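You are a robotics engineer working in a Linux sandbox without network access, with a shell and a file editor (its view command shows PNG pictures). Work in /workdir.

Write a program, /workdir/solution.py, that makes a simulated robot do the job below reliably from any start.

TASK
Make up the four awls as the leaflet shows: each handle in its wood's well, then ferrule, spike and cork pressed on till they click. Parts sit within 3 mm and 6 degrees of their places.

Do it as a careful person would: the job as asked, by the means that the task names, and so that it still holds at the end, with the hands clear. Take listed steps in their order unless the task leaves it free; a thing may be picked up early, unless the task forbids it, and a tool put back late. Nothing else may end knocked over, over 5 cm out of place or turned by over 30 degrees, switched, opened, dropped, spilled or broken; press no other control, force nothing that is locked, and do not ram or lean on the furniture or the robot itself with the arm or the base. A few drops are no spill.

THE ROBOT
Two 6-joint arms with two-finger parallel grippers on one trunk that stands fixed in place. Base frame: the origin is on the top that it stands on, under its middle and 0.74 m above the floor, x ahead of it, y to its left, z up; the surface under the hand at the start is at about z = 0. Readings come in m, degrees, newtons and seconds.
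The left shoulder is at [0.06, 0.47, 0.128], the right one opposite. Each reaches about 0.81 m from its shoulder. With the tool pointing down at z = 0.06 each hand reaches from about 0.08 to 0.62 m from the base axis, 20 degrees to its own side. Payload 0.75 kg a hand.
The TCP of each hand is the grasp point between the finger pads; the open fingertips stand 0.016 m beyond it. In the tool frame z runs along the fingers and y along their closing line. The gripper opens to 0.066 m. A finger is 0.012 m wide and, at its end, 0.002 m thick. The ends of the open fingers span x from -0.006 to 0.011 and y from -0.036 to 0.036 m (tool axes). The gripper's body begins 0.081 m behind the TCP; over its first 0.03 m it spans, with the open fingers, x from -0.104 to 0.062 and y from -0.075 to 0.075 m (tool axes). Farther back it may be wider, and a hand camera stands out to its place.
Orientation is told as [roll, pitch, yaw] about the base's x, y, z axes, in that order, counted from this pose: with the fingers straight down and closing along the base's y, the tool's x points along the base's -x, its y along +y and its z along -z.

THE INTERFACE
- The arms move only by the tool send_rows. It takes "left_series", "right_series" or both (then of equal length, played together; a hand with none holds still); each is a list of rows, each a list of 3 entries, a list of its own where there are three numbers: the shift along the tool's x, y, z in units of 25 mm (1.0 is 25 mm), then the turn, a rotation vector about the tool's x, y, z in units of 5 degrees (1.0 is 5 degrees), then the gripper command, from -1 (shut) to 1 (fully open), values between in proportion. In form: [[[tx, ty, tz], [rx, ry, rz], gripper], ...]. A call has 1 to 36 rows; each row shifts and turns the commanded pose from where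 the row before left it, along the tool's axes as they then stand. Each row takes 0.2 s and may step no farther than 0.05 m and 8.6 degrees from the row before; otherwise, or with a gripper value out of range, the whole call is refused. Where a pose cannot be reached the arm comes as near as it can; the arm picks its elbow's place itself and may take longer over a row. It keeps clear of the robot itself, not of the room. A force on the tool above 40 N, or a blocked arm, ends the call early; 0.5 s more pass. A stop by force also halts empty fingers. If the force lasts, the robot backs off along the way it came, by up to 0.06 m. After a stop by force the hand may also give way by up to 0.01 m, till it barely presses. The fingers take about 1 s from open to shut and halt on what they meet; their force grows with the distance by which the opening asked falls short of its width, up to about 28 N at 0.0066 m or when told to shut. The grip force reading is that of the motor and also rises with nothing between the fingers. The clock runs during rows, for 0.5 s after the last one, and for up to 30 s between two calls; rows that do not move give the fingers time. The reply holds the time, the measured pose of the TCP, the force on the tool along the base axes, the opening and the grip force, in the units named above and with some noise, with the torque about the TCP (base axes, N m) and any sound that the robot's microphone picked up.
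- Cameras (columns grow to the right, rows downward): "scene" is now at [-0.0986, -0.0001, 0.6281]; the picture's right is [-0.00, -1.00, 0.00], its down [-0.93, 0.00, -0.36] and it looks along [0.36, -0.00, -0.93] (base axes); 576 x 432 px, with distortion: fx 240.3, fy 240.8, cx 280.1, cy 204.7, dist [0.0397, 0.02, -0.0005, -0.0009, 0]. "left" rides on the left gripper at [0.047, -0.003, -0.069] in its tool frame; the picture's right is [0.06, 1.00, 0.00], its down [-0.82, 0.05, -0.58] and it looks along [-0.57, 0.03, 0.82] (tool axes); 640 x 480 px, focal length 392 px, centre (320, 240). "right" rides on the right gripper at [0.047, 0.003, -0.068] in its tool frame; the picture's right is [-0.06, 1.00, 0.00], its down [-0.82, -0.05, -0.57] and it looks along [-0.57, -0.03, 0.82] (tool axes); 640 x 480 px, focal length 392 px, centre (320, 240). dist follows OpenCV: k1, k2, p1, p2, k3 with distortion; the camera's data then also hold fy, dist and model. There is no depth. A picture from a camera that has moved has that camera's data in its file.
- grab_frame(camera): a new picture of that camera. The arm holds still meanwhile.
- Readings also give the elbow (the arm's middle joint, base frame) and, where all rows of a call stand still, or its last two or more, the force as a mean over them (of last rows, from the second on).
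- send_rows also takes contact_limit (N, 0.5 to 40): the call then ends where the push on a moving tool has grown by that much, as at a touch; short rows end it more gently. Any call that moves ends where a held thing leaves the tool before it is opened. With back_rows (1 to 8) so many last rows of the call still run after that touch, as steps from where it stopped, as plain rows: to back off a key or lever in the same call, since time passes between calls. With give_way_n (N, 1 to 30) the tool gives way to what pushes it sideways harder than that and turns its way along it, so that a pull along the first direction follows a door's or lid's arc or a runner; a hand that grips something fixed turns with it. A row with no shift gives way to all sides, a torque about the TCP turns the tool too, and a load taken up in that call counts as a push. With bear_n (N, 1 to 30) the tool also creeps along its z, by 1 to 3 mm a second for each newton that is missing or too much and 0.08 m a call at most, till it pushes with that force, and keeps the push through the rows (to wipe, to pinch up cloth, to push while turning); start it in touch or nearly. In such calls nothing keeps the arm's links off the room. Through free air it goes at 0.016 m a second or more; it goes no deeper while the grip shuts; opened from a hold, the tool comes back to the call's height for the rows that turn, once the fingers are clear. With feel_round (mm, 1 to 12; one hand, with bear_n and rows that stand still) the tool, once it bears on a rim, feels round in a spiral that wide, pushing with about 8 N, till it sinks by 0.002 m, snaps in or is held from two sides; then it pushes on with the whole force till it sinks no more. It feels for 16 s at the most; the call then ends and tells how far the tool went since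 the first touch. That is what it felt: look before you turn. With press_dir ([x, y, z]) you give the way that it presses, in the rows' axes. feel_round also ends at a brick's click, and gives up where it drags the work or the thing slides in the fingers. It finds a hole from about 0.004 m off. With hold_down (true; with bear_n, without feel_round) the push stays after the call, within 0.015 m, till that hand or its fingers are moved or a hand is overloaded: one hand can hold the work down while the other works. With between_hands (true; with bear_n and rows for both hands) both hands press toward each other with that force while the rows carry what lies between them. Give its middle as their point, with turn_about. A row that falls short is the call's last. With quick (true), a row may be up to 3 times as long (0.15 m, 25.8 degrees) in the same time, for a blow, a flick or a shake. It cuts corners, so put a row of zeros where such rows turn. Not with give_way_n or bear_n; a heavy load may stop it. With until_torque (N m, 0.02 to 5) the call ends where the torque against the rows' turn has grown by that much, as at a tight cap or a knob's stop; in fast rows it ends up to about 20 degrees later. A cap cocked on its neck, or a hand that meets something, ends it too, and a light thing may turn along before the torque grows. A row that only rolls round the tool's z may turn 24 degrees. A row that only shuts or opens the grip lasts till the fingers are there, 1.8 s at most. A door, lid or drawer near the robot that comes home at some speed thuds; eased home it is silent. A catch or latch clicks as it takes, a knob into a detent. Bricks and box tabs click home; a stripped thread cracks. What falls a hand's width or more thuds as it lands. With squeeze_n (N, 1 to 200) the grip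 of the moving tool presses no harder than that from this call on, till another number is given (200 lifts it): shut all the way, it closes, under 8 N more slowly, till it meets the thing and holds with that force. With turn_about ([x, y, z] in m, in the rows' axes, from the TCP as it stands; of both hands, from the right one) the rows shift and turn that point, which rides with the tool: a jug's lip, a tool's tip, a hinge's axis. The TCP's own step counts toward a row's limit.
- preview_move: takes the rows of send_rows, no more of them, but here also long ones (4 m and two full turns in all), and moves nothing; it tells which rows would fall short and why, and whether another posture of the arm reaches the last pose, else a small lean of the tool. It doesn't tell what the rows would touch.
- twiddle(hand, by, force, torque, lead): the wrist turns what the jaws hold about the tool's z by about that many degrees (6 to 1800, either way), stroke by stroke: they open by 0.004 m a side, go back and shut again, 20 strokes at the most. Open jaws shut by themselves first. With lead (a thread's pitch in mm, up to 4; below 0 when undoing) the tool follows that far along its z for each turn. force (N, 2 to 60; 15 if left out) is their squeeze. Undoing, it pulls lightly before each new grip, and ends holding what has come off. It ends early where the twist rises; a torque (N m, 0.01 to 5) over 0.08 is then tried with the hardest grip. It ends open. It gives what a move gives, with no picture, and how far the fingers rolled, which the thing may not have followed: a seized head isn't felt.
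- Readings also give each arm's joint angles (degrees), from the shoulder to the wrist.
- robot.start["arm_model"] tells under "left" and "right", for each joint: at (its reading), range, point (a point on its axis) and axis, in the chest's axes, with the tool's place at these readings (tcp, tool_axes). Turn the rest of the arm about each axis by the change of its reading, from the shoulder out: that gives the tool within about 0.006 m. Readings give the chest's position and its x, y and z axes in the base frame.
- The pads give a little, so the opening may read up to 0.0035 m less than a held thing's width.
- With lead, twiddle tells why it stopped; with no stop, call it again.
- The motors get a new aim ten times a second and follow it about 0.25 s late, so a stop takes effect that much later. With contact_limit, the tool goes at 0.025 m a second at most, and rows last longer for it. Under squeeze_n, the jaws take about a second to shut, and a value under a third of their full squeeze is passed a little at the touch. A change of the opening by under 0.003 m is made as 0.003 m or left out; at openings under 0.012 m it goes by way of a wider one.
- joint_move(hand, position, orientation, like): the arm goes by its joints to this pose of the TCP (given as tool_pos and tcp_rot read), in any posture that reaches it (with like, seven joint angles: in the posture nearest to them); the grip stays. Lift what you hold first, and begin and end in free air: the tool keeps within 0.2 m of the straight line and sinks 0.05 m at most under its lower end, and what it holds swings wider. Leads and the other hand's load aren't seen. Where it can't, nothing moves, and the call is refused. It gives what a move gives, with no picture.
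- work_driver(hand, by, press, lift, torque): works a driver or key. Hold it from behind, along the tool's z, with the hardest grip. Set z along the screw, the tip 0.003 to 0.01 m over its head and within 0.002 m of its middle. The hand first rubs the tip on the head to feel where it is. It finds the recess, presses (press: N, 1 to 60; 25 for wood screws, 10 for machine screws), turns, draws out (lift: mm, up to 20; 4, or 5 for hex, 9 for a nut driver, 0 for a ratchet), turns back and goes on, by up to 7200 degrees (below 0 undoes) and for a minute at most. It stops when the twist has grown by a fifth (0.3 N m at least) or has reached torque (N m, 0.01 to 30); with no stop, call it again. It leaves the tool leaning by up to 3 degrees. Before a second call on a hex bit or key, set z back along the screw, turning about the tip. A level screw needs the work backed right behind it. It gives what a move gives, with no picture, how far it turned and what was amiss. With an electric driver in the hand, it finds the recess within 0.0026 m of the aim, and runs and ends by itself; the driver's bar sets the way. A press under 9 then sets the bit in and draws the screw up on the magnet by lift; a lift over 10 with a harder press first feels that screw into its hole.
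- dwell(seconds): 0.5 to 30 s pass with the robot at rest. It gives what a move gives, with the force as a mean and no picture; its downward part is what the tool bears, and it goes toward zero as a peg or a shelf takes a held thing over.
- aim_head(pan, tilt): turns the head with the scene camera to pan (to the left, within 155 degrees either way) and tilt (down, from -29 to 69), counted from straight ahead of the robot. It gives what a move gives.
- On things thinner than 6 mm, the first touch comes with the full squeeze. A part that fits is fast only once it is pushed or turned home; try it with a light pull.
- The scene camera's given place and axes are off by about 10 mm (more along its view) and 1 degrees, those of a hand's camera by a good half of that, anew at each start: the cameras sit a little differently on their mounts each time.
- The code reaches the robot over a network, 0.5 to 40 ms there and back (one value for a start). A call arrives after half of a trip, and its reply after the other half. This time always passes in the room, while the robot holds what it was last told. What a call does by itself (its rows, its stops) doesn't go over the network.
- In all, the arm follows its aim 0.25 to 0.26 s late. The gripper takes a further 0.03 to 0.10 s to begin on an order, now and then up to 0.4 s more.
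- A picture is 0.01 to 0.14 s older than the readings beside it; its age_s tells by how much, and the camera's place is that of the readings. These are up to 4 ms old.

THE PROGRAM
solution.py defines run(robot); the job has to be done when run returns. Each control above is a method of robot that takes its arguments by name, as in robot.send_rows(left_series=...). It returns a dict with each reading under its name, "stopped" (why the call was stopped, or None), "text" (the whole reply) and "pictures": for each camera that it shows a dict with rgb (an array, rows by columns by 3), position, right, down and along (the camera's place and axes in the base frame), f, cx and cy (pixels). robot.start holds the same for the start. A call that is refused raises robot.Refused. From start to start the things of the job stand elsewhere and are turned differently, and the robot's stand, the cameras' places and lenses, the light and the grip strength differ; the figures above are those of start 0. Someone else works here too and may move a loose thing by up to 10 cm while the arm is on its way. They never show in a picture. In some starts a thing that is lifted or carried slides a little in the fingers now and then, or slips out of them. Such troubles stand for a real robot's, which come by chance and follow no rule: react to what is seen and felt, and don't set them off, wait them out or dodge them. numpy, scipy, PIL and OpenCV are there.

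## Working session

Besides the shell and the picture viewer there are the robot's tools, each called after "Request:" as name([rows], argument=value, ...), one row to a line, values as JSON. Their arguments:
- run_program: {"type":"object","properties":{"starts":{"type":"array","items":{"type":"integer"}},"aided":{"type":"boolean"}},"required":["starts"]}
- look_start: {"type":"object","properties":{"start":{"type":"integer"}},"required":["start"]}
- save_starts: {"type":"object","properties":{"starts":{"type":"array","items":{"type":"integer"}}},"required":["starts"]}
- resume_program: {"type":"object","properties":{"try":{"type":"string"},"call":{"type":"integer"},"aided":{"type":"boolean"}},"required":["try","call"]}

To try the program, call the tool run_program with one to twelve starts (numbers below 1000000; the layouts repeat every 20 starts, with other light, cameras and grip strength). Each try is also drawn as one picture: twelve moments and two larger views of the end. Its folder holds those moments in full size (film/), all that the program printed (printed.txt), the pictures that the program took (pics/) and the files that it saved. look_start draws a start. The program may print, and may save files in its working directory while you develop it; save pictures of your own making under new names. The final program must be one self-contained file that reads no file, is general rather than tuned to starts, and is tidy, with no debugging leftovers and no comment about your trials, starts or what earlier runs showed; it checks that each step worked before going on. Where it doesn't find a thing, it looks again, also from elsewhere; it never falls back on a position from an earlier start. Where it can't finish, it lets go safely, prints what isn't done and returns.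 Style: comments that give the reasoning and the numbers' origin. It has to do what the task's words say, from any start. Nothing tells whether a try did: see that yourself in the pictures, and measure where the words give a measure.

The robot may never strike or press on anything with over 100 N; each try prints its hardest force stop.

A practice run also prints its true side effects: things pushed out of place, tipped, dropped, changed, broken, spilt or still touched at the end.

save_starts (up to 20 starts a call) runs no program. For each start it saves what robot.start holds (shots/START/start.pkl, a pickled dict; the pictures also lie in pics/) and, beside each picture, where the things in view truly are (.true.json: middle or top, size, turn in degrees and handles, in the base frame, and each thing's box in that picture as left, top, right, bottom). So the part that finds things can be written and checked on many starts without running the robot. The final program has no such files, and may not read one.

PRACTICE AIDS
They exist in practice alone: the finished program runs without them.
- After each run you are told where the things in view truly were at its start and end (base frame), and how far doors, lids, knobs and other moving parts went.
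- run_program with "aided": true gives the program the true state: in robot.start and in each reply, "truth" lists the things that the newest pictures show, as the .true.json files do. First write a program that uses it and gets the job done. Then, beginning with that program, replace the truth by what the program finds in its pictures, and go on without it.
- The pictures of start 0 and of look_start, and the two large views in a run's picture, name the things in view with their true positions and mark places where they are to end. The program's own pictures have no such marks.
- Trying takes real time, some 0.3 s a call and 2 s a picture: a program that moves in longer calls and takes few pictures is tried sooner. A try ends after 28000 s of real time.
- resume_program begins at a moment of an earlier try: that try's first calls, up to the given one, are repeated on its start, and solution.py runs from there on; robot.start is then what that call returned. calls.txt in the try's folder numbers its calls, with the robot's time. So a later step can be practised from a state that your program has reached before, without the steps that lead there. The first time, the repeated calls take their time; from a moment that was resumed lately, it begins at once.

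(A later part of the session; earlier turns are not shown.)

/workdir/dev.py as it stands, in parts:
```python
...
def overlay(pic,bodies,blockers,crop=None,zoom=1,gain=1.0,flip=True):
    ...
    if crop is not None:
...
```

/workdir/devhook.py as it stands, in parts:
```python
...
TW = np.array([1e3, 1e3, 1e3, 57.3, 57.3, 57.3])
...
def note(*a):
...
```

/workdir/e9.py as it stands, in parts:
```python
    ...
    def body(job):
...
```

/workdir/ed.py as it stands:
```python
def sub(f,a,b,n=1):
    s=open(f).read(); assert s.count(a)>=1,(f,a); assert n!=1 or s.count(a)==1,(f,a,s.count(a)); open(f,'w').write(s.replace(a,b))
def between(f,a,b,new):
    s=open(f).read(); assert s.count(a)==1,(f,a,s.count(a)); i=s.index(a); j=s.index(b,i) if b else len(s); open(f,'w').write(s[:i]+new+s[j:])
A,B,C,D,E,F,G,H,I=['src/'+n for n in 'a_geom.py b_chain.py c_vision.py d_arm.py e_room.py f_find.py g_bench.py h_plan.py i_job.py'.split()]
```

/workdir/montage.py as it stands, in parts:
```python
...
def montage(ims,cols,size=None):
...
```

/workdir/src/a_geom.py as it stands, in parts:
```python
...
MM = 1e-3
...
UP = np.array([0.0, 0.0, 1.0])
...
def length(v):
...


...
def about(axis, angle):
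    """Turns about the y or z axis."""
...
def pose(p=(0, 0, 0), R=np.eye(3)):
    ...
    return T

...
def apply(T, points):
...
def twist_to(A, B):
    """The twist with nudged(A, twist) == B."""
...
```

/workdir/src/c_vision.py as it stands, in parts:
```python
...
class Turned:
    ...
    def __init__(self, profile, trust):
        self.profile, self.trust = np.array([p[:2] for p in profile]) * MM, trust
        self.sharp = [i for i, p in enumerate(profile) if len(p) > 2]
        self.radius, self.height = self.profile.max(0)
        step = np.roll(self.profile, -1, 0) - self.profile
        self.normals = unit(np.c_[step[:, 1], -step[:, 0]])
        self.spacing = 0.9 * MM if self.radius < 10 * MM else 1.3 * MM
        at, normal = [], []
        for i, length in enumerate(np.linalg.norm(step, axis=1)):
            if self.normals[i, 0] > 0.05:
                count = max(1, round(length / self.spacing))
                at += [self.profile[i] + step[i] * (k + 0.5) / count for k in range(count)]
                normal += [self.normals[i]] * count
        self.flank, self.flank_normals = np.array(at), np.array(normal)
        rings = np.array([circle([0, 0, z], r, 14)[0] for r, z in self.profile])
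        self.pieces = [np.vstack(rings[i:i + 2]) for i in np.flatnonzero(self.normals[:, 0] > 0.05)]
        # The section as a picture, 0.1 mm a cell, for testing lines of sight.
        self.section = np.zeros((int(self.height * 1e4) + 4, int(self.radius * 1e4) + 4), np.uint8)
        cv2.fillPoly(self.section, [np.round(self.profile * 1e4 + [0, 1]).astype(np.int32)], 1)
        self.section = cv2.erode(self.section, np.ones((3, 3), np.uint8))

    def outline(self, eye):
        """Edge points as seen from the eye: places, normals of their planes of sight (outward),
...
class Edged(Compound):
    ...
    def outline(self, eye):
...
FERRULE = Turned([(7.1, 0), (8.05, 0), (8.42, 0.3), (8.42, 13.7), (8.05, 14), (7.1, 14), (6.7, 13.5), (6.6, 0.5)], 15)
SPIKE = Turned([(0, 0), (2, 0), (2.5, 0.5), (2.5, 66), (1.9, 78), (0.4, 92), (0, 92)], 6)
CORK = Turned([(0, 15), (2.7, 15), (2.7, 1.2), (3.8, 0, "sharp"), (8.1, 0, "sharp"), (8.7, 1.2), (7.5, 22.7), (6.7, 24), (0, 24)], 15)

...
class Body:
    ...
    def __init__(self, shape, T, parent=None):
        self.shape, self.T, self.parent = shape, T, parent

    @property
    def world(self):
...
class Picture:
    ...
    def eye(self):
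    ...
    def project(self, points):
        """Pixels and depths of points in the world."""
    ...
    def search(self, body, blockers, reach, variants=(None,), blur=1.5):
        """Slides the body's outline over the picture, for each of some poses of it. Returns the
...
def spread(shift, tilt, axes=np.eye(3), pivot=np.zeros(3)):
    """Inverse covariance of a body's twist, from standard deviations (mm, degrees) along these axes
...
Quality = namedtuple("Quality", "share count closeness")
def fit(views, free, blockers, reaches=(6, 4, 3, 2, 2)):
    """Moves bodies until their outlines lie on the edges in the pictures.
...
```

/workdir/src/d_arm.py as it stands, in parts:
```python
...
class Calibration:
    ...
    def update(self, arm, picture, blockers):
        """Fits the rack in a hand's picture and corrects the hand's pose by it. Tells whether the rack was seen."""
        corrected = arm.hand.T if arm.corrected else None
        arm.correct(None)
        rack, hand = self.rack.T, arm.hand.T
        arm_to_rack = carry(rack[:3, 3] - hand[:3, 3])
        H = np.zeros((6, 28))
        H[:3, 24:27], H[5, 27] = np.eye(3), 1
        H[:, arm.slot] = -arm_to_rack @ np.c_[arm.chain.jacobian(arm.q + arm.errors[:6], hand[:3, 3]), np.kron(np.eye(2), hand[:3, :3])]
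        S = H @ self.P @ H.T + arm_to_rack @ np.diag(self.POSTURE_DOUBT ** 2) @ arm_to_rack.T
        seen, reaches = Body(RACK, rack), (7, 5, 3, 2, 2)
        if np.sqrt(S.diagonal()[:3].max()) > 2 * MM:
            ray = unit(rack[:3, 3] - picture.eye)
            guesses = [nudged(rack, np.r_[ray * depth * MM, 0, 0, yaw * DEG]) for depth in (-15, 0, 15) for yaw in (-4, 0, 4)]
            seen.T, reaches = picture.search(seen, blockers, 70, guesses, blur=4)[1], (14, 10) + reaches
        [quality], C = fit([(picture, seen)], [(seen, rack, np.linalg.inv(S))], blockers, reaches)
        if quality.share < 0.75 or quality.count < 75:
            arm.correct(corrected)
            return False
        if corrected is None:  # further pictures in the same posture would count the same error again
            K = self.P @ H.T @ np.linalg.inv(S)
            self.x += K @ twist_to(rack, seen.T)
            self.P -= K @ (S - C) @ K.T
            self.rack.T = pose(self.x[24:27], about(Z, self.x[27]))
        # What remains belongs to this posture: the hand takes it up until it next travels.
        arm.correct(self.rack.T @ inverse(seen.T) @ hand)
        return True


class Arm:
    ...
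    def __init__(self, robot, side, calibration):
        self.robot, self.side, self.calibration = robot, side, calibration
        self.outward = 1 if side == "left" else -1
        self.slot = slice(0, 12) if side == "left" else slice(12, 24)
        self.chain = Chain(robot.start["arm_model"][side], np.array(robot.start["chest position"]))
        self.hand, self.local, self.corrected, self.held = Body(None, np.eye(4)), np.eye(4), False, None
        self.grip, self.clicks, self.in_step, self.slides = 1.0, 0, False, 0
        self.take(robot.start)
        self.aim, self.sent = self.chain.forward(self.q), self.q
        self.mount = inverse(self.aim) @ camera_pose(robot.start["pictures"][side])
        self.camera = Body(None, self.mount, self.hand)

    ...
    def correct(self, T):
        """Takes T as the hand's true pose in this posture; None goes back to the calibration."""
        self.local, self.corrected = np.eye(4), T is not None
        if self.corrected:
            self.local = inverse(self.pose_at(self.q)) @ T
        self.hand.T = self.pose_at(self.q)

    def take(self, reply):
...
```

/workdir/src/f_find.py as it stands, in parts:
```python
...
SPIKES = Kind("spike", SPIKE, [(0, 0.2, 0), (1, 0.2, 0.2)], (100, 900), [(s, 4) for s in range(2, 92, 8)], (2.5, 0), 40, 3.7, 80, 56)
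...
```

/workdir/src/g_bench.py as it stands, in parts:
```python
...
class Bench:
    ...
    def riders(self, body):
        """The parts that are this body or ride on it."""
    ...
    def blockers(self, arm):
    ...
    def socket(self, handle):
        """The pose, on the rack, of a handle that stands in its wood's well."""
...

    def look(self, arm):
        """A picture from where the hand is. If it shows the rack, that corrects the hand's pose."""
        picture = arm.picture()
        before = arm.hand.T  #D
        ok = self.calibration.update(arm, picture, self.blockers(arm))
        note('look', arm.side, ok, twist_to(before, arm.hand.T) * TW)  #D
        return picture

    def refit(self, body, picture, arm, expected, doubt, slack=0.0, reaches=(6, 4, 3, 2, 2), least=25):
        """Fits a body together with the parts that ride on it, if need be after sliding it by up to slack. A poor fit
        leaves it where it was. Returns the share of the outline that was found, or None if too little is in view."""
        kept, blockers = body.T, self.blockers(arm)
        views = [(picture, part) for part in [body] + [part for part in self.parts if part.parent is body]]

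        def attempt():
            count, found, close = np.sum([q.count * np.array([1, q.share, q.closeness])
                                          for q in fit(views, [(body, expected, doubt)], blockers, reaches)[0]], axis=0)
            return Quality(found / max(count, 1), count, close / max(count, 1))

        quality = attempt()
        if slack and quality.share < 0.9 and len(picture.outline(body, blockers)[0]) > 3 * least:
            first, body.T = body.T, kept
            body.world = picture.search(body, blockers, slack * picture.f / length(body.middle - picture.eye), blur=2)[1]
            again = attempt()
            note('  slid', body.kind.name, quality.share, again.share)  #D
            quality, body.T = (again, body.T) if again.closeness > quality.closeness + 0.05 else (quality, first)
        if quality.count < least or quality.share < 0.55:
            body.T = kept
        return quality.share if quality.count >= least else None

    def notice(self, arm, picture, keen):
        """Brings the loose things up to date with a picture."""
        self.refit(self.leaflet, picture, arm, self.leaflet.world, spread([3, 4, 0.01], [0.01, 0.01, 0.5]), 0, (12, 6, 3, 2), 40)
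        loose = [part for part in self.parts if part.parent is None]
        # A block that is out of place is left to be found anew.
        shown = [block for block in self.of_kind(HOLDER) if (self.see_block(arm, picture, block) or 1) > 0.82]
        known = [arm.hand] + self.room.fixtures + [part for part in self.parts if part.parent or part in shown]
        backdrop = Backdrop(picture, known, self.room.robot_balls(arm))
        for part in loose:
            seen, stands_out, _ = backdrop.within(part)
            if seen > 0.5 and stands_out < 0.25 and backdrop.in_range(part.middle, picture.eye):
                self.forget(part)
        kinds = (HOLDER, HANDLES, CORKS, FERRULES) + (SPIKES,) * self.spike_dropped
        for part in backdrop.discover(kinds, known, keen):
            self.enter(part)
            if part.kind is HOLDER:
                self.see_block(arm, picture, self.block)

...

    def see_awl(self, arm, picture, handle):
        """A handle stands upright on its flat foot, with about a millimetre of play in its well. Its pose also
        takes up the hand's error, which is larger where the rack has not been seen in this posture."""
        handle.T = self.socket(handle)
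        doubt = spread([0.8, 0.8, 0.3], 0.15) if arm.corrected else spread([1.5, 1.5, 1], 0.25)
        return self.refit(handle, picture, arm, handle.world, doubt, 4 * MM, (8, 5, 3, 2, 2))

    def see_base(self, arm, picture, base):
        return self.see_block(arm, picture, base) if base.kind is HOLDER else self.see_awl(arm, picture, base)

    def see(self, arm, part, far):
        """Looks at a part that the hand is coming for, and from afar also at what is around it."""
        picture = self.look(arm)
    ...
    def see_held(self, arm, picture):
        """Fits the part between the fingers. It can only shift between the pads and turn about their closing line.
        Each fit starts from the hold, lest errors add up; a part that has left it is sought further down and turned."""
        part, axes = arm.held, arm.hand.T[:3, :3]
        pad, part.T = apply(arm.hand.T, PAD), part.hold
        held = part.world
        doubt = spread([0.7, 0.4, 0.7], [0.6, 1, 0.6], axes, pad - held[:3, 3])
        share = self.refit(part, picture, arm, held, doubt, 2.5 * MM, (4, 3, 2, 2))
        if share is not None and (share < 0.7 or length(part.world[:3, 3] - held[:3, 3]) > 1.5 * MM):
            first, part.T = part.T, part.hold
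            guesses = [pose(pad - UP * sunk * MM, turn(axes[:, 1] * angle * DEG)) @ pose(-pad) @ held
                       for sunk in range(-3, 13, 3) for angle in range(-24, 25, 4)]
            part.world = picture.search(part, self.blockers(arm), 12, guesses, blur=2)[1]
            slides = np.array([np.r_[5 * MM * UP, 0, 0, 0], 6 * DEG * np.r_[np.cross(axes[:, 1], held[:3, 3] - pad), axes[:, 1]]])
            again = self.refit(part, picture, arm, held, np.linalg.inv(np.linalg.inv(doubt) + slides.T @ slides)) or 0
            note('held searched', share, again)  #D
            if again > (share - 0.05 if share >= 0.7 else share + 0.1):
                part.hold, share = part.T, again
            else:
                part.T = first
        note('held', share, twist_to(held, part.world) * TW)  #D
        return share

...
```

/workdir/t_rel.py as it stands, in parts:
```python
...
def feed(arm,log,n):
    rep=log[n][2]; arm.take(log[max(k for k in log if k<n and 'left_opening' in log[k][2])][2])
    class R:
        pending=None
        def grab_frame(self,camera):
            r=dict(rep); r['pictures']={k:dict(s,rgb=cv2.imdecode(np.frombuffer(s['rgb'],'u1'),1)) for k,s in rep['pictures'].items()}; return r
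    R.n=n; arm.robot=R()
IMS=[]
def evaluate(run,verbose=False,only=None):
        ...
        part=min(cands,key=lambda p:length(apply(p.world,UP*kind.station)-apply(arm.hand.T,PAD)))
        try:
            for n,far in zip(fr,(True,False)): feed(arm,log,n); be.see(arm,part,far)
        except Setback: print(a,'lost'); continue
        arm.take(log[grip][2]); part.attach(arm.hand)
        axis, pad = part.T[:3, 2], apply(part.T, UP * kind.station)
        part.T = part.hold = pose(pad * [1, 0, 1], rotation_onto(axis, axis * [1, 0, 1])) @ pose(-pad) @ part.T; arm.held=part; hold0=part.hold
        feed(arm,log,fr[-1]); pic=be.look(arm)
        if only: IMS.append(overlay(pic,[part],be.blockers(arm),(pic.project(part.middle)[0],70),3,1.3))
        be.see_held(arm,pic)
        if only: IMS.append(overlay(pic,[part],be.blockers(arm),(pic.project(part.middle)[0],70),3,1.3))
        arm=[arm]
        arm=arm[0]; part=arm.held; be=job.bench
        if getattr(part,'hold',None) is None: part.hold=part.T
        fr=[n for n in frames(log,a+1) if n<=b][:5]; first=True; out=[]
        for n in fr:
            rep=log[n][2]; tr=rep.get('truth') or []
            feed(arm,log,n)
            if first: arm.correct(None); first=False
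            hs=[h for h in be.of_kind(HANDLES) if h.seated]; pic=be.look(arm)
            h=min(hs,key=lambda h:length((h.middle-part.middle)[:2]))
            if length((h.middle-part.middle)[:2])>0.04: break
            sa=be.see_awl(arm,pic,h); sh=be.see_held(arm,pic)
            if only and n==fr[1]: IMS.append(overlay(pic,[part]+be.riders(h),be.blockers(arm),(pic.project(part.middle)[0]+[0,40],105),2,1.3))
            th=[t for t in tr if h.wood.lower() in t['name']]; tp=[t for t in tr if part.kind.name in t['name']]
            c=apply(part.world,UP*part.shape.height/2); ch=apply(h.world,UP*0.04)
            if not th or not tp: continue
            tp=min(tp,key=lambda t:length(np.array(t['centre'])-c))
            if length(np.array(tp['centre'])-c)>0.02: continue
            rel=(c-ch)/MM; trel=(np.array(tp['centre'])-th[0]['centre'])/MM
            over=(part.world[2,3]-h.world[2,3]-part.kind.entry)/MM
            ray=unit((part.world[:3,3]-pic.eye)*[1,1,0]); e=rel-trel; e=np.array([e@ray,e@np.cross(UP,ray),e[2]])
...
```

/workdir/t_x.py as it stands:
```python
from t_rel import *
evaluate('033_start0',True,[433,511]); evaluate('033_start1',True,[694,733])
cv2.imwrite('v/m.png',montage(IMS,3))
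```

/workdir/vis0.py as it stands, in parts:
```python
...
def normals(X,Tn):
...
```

View /workdir/v/m.png

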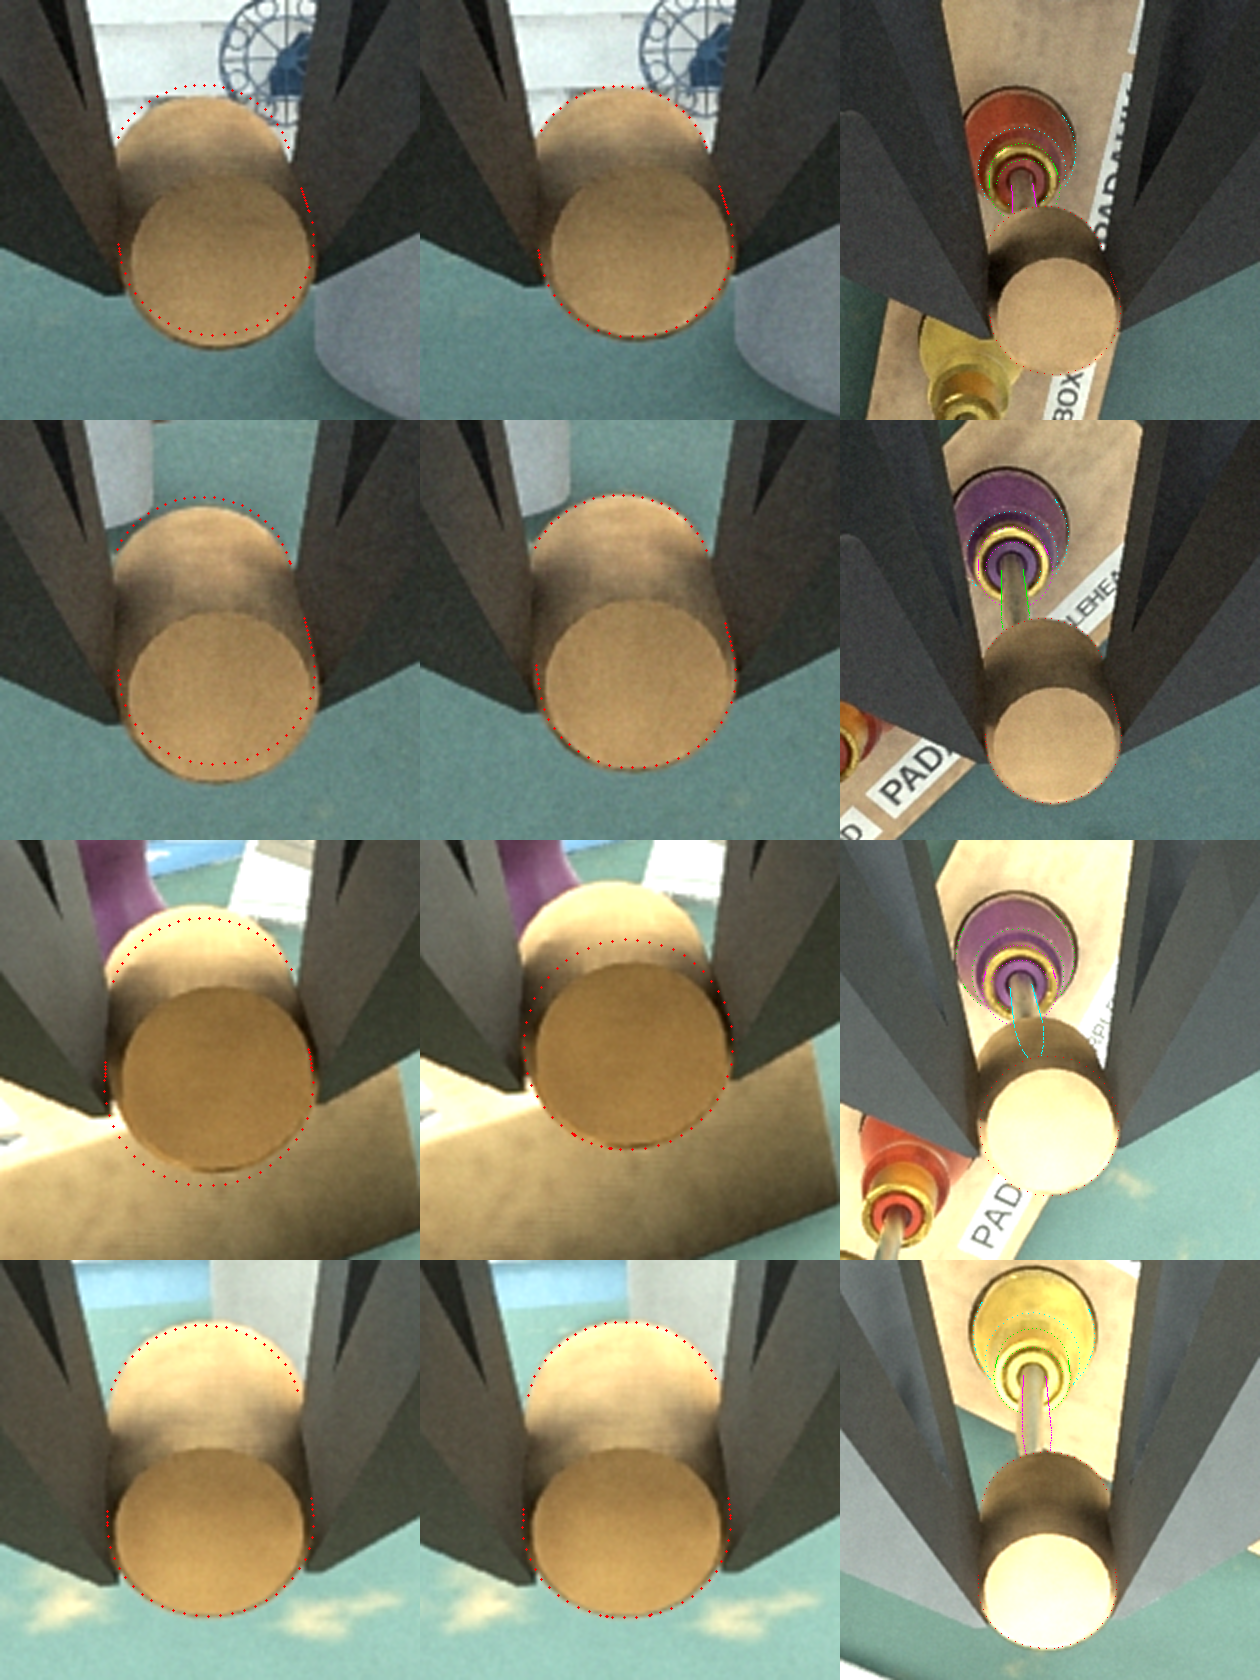

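```bash
cd /workdir && python - <<'E'
from ed import *
sub(C,"(7.5, 22.7), (6.7, 24), (0, 24)], 15)",'(7.5, 22.8), (6.9, 24, "sharp"),\n               (0, 24)], 15)')
sub(D,"""        corrected = arm.hand.T if arm.corrected else None
        arm.correct(None)
""","")
between(D,"        if quality.share < 0.75 or","        # What remains","""        if quality.share < 0.75 or quality.count < 75:
            return False
        K = self.P @ H.T @ np.linalg.inv(S)
        self.x += K @ twist_to(rack, seen.T)
        self.P -= K @ (S - C) @ K.T
        self.rack.T = pose(self.x[24:27], about(Z, self.x[27]))
""")
sub(D,"""        self.local, self.corrected = np.eye(4), T is not None
""","""        self.local, self.corrected, self.sighted = np.eye(4), T is not None, set()
""")
sub(D,"""        self.grip, self.clicks, self.in_step""","""        self.sighted = set()  # the awls that it has seen in this posture
        self.grip, self.clicks, self.in_step""")
between(G,"    def look(self, arm):","    def refit(",'''    def look(self, arm):
        """A picture from where the hand is. The first in a posture that shows the rack corrects the hand's pose."""
        picture = arm.picture()
        if not arm.corrected:
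            before = arm.hand.T  #D
            self.calibration.update(arm, picture, self.blockers(arm))
            note('look', arm.side, arm.corrected, twist_to(before, arm.hand.T) * TW)  #D
        return picture

''')
between(G,"        def attempt():","    def notice(",'''        def attempt():
            qualities, covariance = fit(views, [(body, expected, doubt)], blockers, reaches)
            count, found, close = np.sum([q.count * np.array([1, q.share, q.closeness]) for q in qualities], axis=0)
            return Quality(found / max(count, 1), count, close / max(count, 1)), body.T, covariance

        quality, T, covariance = attempt()
        if slack and quality.share < 0.9 and len(picture.outline(body, blockers)[0]) > 3 * least:
            body.T = kept
            body.world = picture.search(body, blockers, slack * picture.f / length(body.middle - picture.eye), blur=2)[1]
            again = attempt()
            note('  slid', body.kind.name, quality.share, again[0].share)  #D
            if again[0].closeness > quality.closeness + 0.05:
                quality, T, covariance = again
        good = quality.count >= least and quality.share > 0.5
        body.T, body.covariance = (T, covariance) if good else (kept, np.linalg.inv(doubt))
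        return quality.share if quality.count >= least else None

''')
between(G,"    def see_awl(","    def see_base(",'''    def see_awl(self, arm, picture, handle):
        """A handle stands upright on its flat foot, with about a millimetre of play in its well. Its pose also takes up
        the hand's error, which is larger where the rack has not been seen. The pictures from one posture add up."""
        if handle in arm.sighted:
            doubt = np.linalg.inv(handle.covariance + np.linalg.inv(spread([0.3, 0.3, 0.15], 0.06)))
        else:
            handle.T = self.socket(handle)
            doubt = spread([0.8, 0.8, 0.3], 0.3) if arm.corrected else spread([1.5, 1.5, 1], 0.35)
        arm.sighted.add(handle)
        return self.refit(handle, picture, arm, handle.world, doubt, 4 * MM, (8, 5, 3, 2, 2))

''')
sub(C,"""        self.shape, self.T, self.parent = shape, T, parent
""","""        self.shape, self.T, self.parent = shape, T, parent
        self.covariance = None  # of its twist, after the last fit
""")
sub(C,"(0.4, 92), (0, 92)], 6)","(0.4, 92), (0, 92)], 10)")
E
python - <<'E'
from ed import *
sub('t_rel.py',"    rep=log[n][2]; arm.take(","    if not hasattr(arm,'sighted'): arm.sighted=set()\n    rep=log[n][2]; arm.take(")
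E
python t_rel.py v 033_start0 033_start1 | grep -v "^[0-9]* ferr"; python t_x.py >/dev/null
```

```text
289 spike BLAC el 42 - zp -0.7 zh 1.2 mv -1.4 -1.6 2.0 [ 3.0 -0.0 -1.9] a0.51 h0.95 t0/2
326 spike BOXW el 55 C zp 0.4 zh 0.1 mv -0.6 -0.6 0.5 [-0.4 -0.1  0.3] a0.93 h0.90 t0/1
363 spike PADA el 66 C zp -1.7 zh -0.1 mv -0.9 -0.4 0.5 [ 1.0 -0.1 -1.6] a0.76 h0.89 t0/0
398 spike PURP el 71 C zp -1.9 zh -0.1 mv -0.9 -0.1 0.7 [ 0.8  0.2 -1.8] a0.95 h0.89 t1/1
433 cork PADA el 73 C zp 1.3 zh 0.1 mv 0.6 2.5 0.6 [-1.4 -0.1  1.2] a0.77 h0.76 t2/3
476 cork BLAC el 14 - zp -0.1 zh -1.1 mv -0.4 0.3 0.7 [ 1.2 -0.5  1.1] a0.98 h0.91 t1/2
511 cork PURP el 71 C zp 0.5 zh 0.0 mv 0.3 3.2 0.1 [-1.4 -0.0  0.5] a0.74 h0.95 t0/1
563 cork BOXW el 15 - zp -0.2 zh 0.0 mv 0.4 0.4 0.7 [-0.1 -0.0 -0.2] a0.14 h0.85 t1/1
327 spike BLAC el 31 - zp 0.8 zh 0.1 mv -0.3 -0.3 0.3 [-0.3  0.6  0.6] a0.33 h0.73 t0/0
476 spike BLAC el 68 C zp -1.4 zh 0.0 mv 1.0 0.2 0.6 [ 0.0 -0.6 -1.4] a0.93 h0.94 t0/0
507 spike BOXW el 43 - zp 0.3 zh -0.5 mv -0.2 -0.3 0.3 [1.3 0.1 0.8] a0.93 h0.77 t1/1
543 spike PADA el 52 C zp 0.0 zh -0.1 mv -0.4 -0.4 0.5 [ 2.2 -0.3  0.1] a0.78 h0.79 t1/1
580 spike PURP el 62 C zp -1.2 zh -0.0 mv -0.1 -0.5 0.2 [ 1.5  0.6 -1.2] a0.88 h0.88 t1/0
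611 cork PADA el 79 C zp -0.4 zh 0.0 mv 0.7 1.3 0.6 [ 0.4  1.2 -0.5] a0.90 h0.84 t1/0
654 cork BLAC el 15 - zp 0.4 zh 0.1 mv 0.4 -2.0 0.7 [-0.3  0.3  0.2] a0.95 h0.82 t1/2
694 cork PURP el 74 C zp 0.3 zh 0.2 mv -0.7 0.1 0.5 [-0.7  1.7  0.1] a0.77 h0.69 t3/3
733 cork BOXW el 67 C zp 0.1 zh 0.1 mv -0.4 0.3 1.1 [-1.8  0.2 -0.0] a0.64 h0.90 t1/1
810 cork BOXW el 66 C zp 0.5 zh 0.1 mv -0.6 -0.6 2.2 [-1.1 -0.6  0.4] a0.66 h0.78 t1/1
ferrule 12 mean [-0.30  0.06  0.10] sd [0.75 0.29 0.39] max [1.78 0.67 0.70]
spike 15 mean [ 0.91  0.09 -0.60] sd [1.04 0.35 1.09] max [3.00 0.62 1.89]
cork 16 mean [-0.80  0.08  0.37] sd [0.82 0.64 0.69] max [1.85 1.71 1.91]
```

```bash
cd /workdir && python - <<'E'
from ed import *
sub('t_rel.py',"""            if only and n==fr[1]: IMS.append(overlay(pic,[part]+be.riders(h),be.blockers(arm),(pic.project(part.middle)[0]+[0,40],105),2,1.3))""","""            if only and n==fr[1]: IMS.append(overlay(pic,[part]+be.riders(h),be.blockers(arm),(pic.project(apply(h.world,UP*(0.08 if part.kind is SPIKES else 0.1)))[0],55),4,1.2))""")
sub('t_rel.py',"if only: IMS","if 0: IMS",2)
sub('t_rel.py',"ch=apply(h.world,UP*0.04)","ch=apply(h.world,UP*part.kind.entry)-UP*(part.kind.entry-0.04)")
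E
cat > t_x.py <<'E'
from t_rel import *
evaluate('033_start0',True,[289,326,363,398]); evaluate('033_start1',True,[476,507,543,580])
cv2.imwrite('v/m.png',montage(IMS,4))
E
python t_x.py | grep "^[0-9]" | cut -c1-130
```

```text
289 spike BLAC el 42 - zp -0.7 zh 1.2 mv -1.4 -1.6 2.0 [ 3.20  0.10 -1.90] a0.51 h0.95 t0/2
326 spike BOXW el 55 C zp 0.4 zh 0.1 mv -0.6 -0.6 0.5 [-0.10  0.00  0.30] a0.93 h0.90 t0/1
363 spike PADA el 66 C zp -1.7 zh -0.1 mv -0.9 -0.4 0.5 [ 1.10  0.10 -1.60] a0.76 h0.89 t0/0
398 spike PURP el 71 C zp -1.9 zh -0.1 mv -0.9 -0.1 0.7 [ 0.70  0.20 -1.80] a0.95 h0.89 t1/1
476 spike BLAC el 68 C zp -1.4 zh 0.0 mv 1.0 0.2 0.6 [ 0.00 -0.40 -1.40] a0.93 h0.94 t0/0
507 spike BOXW el 43 - zp 0.3 zh -0.5 mv -0.2 -0.3 0.3 [ 1.30 -0.10  0.80] a0.93 h0.77 t1/1
543 spike PADA el 52 C zp 0.0 zh -0.1 mv -0.4 -0.4 0.5 [ 2.10 -0.30  0.10] a0.78 h0.79 t1/1
580 spike PURP el 62 C zp -1.2 zh -0.0 mv -0.1 -0.5 0.2 [ 1.60  0.80 -1.20] a0.88 h0.88 t1/0
```

View /workdir/v/m.png

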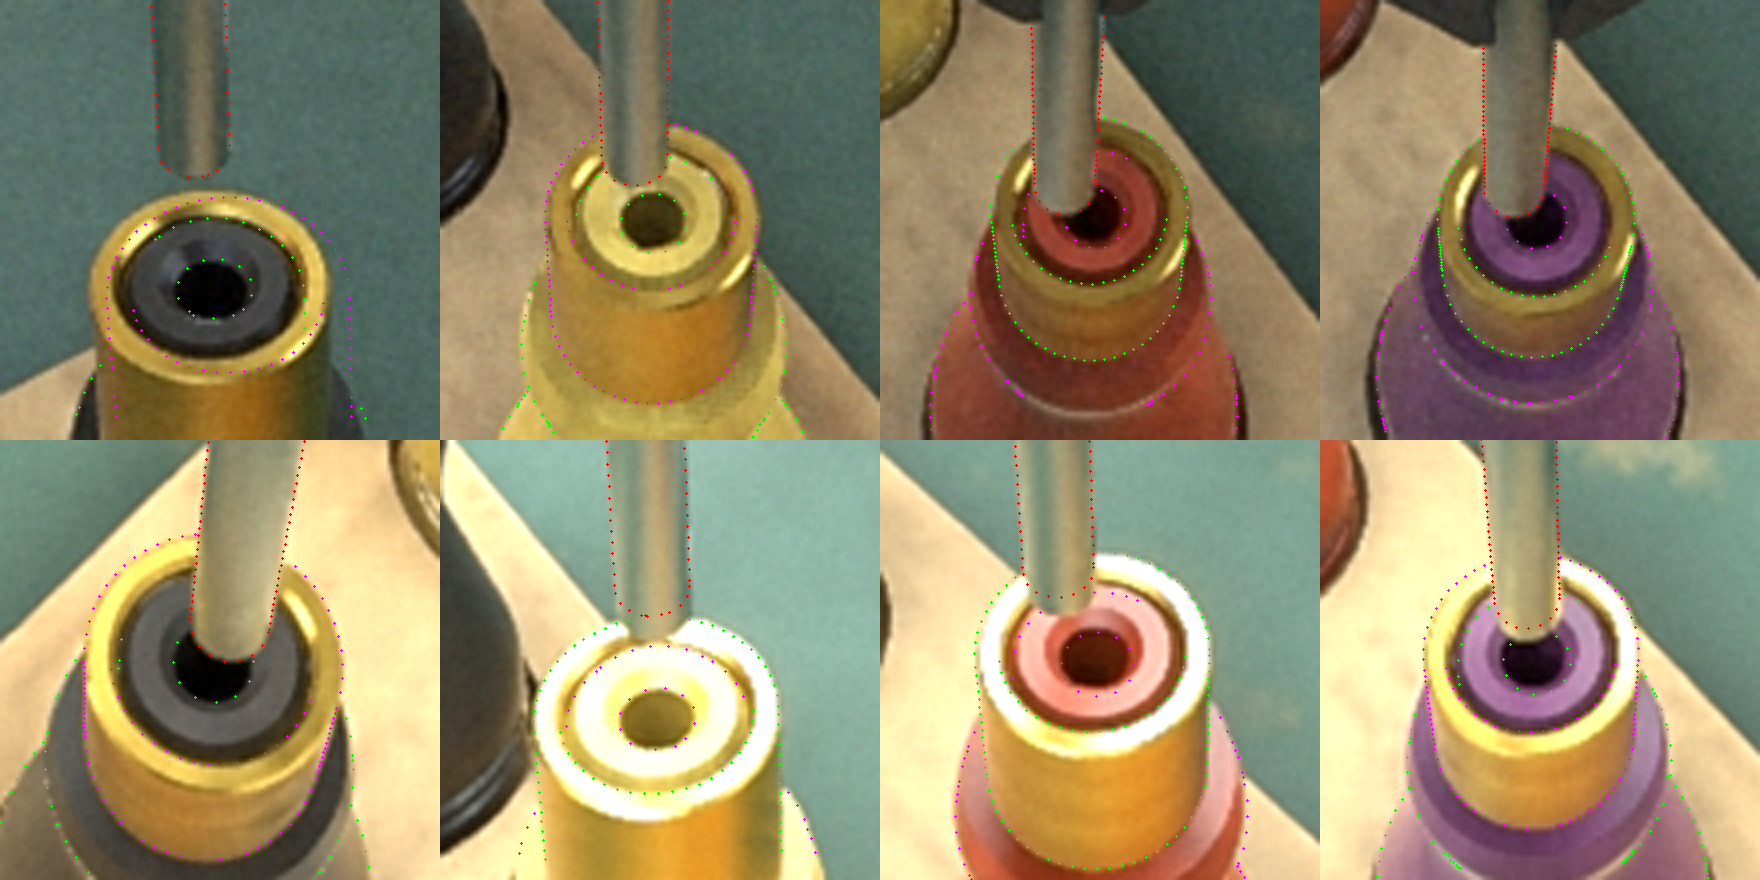

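```bash
cd /workdir && python - <<'E'
from ed import *
sub(C,"""        self.spacing = 0.9 * MM if self.radius < 10 * MM else 1.3 * MM
""","""        # Edge points lie closer on a thin part's ends, and wider apart along a long flank, so that both have a say.
        self.spacing = np.clip(self.radius / 8, 0.4 * MM, 1.3 * MM)
""")
sub(C,"""        for i, length in enumerate(np.linalg.norm(step, axis=1)):
            if self.normals[i, 0] > 0.05:
                count = max(1, round(length / self.spacing))
""","""        for i, side in enumerate(length(step)):
            if self.normals[i, 0] > 0.05:
                count = max(1, round(side / max(self.spacing, self.height / self.radius * 0.08 * MM)))
""")
sub(G,"doubt, 2.5 * MM, (4, 3, 2, 2))","doubt, 2.5 * MM, (7 if part.kind is SPIKES else 4, 4, 3, 2, 2))")
sub(G,"spread([0.7, 0.4, 0.7], [0.6, 1, 0.6], axes","spread([0.7, 0.4, 0.9], [0.6, 0.7, 0.6], axes")
sub(G,"""            handle.T = self.socket(handle)
""","""            handle.T = self.socket(handle)
            for part in self.riders(handle):
                if part.clicked:
                    part.T = pose(UP * part.kind.home)
""")
E
python t_rel.py v 033_start0 033_start1; python t_x.py >/dev/null
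```

```text
135 ferru PURP el 66 C zp -0.6 zh -0.3 mv -0.7 -0.1 0.5 [-0.5  0.5 -0.3] a0.93 h0.94 t1/1
173 ferru PADA el 67 C zp 0.1 zh 0.0 mv 0.5 0.2 0.5 [-1.1 -0.3  0.1] a0.98 h0.99 t4/4
213 ferru BOXW el 66 C zp 0.5 zh 0.0 mv 0.5 0.3 1.1 [-1.6 -0.5  0.4] a0.49 h1.00 t5/4
252 ferru BLAC el 76 C zp 0.6 zh 0.2 mv 0.7 0.8 0.2 [ 0.4 -0.0  0.4] a0.93 h0.94 t5/5
289 spike BLAC el 42 - zp -0.7 zh -0.8 mv -1.4 -1.7 2.0 [ 1.3 -0.3  0.1] a0.90 h0.96 t0/2
326 spike BOXW el 55 C zp 0.0 zh 0.1 mv -0.4 -1.0 0.3 [-0.4 -0.2 -0.1] a0.92 h0.93 t0/1
363 spike PADA el 66 C zp -1.8 zh -0.1 mv -0.9 -0.5 0.5 [ 0.4 -0.2 -1.7] a0.93 h0.93 t0/0
398 spike PURP el 71 C zp -2.7 zh 0.0 mv -0.7 -0.9 0.4 [ 0.4  0.3 -2.7] a0.91 h0.93 t0/1
433 cork PADA el 73 C zp 1.3 zh 0.0 mv 0.6 2.4 0.7 [-0.6  0.2  1.3] a0.75 h0.77 t2/3
476 cork BLAC el 14 - zp -0.1 zh 0.0 mv -0.5 0.3 0.6 [ 0.4  0.2 -0.1] aNone h0.92 t1/2
511 cork PURP el 71 C zp -0.4 zh 0.0 mv 0.6 2.3 0.5 [ 0.4 -0.2 -0.5] a0.86 h0.95 t1/1
563 cork BOXW el 15 - zp -0.2 zh 0.0 mv 0.4 0.4 0.6 [-0.1 -0.0 -0.2] aNone h0.82 t1/1
143 ferru BOXW el 66 C zp -0.5 zh 0.1 mv -0.3 -0.3 0.5 [-2.0  0.1 -0.6] a0.50 h0.91 t1/1
194 ferru PADA el 66 C zp -0.0 zh -0.3 mv -0.5 -0.2 0.4 [ 0.0 -0.3  0.3] a0.95 h0.90 t1/1
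257 ferru PURP el 58 - zp 0.1 zh -0.4 mv -0.7 0.3 0.5 [-0.0  0.1  0.4] a0.91 h0.88 t0/1
290 ferru BLAC el 76 C zp 0.1 zh 0.1 mv -0.2 0.2 0.8 [ 0.1  0.9 -0.0] a0.92 h0.89 t1/1
327 spike BLAC el 31 - zp 0.5 zh 0.5 mv -0.2 -0.5 0.2 [-0.1 -0.4  0.1] a0.84 h0.79 t0/0
476 spike BLAC el 68 C zp -1.4 zh 0.1 mv 1.1 0.0 0.6 [ 0.0 -0.4 -1.4] a0.90 h0.97 t0/0
507 spike BOXW el 44 - zp -2.3 zh -0.6 mv 0.7 -2.9 0.5 [ 1.3 -0.1 -1.7] a0.93 h0.83 t2/1
543 spike PADA el 52 C zp -2.4 zh -0.2 mv -0.1 -2.9 0.1 [ 1.6 -0.5 -2.2] a0.92 h0.94 t1/1
580 spike PURP el 62 C zp -1.7 zh -0.0 mv -0.9 -0.9 0.4 [ 0.6  0.4 -1.6] a0.90 h0.93 t0/0
611 cork PADA el 79 C zp -0.3 zh 0.1 mv 0.8 1.1 0.6 [ 0.3  0.7 -0.4] a0.87 h0.84 t1/0
654 cork BLAC el 15 - zp 0.3 zh 0.1 mv 0.7 -2.1 1.1 [0.2 0.8 0.2] aNone h0.82 t1/2
694 cork PURP el 74 C zp 0.6 zh 0.2 mv -0.9 0.3 0.8 [-2.0  0.8  0.3] a0.80 h0.67 t3/3
733 cork BOXW el 67 C zp 0.2 zh -0.0 mv -0.4 0.3 1.0 [-3.4 -0.3  0.2] a0.74 h0.89 t1/1
810 cork BOXW el 66 C zp 0.6 zh 0.0 mv -0.6 -0.5 1.8 [-1.8 -0.7  0.6] a0.69 h0.76 t0/1
ferrule 12 mean [-0.42  0.08  0.13] sd [0.76 0.36 0.42] max [1.96 0.88 0.72]
spike 15 mean [ 0.61 -0.17 -1.09] sd [0.54 0.24 0.85] max [1.55 0.49 2.75]
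cork 16 mean [-0.90  0.10  0.29] sd [1.35 0.50 0.73] max [3.46 1.03 1.60]
```

```bash
cd /workdir && ls && wc -l src/*.py && cat mk.sh && cat e5.py && cat ed.py
```

```text
__pycache__
allT.pkl
an.py
calfits.pkl
cmpf.py
dev.py
devhook.py
e1.py
e2.py
e3.py
e4.py
e5.py
e6.py
e7.py
e8.py
e9.py
ed.py
fing.pkl
heard.py
lint.py
map.py
mk.sh
montage.py
old
p1.py
p10.py
p11.py
p2.py
p3.py
p4.py
p5.py
p6.py
p7.py
p8.py
p9.py
pics
plot.py
pv.py
pz.py
rackfit.pkl
racks.pkl
runs
sheet.py
shots
solution.py
src
start0
t_blk.py
t_c16.py
t_colour.py
t_det.py
t_h.py
t_j.py
t_j2.py
t_j3.py
t_j4.py
t_j5.py
t_label.py
t_p2.py
t_p3.py
t_palm.py
t_plan.py
t_rel.py
t_surv.py
t_tilt.py
t_time.py
t_tr.py
t_x.py
top0.py
top1.py
v
vis0.py
   102 src/a_geom.py
    41 src/b_chain.py
   414 src/c_vision.py
   245 src/d_arm.py
   130 src/e_room.py
   270 src/f_find.py
   316 src/g_bench.py
   246 src/h_plan.py
   288 src/i_job.py
  2052 total
#!/bin/bash
cd /workdir && cat src/[a-i]_*.py devhook.py ${1:-e5.py} > solution.py && python -m py_compile solution.py
def run(robot):
    dev_run(robot, lambda job: job.run())
def sub(f,a,b,n=1):
    s=open(f).read(); assert s.count(a)>=1,(f,a); assert n!=1 or s.count(a)==1,(f,a,s.count(a)); open(f,'w').write(s.replace(a,b))
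def between(f,a,b,new):
    s=open(f).read(); assert s.count(a)==1,(f,a,s.count(a)); i=s.index(a); j=s.index(b,i) if b else len(s); open(f,'w').write(s[:i]+new+s[j:])
A,B,C,D,E,F,G,H,I=['src/'+n for n in 'a_geom.py b_chain.py c_vision.py d_arm.py e_room.py f_find.py g_bench.py h_plan.py i_job.py'.split()]
```

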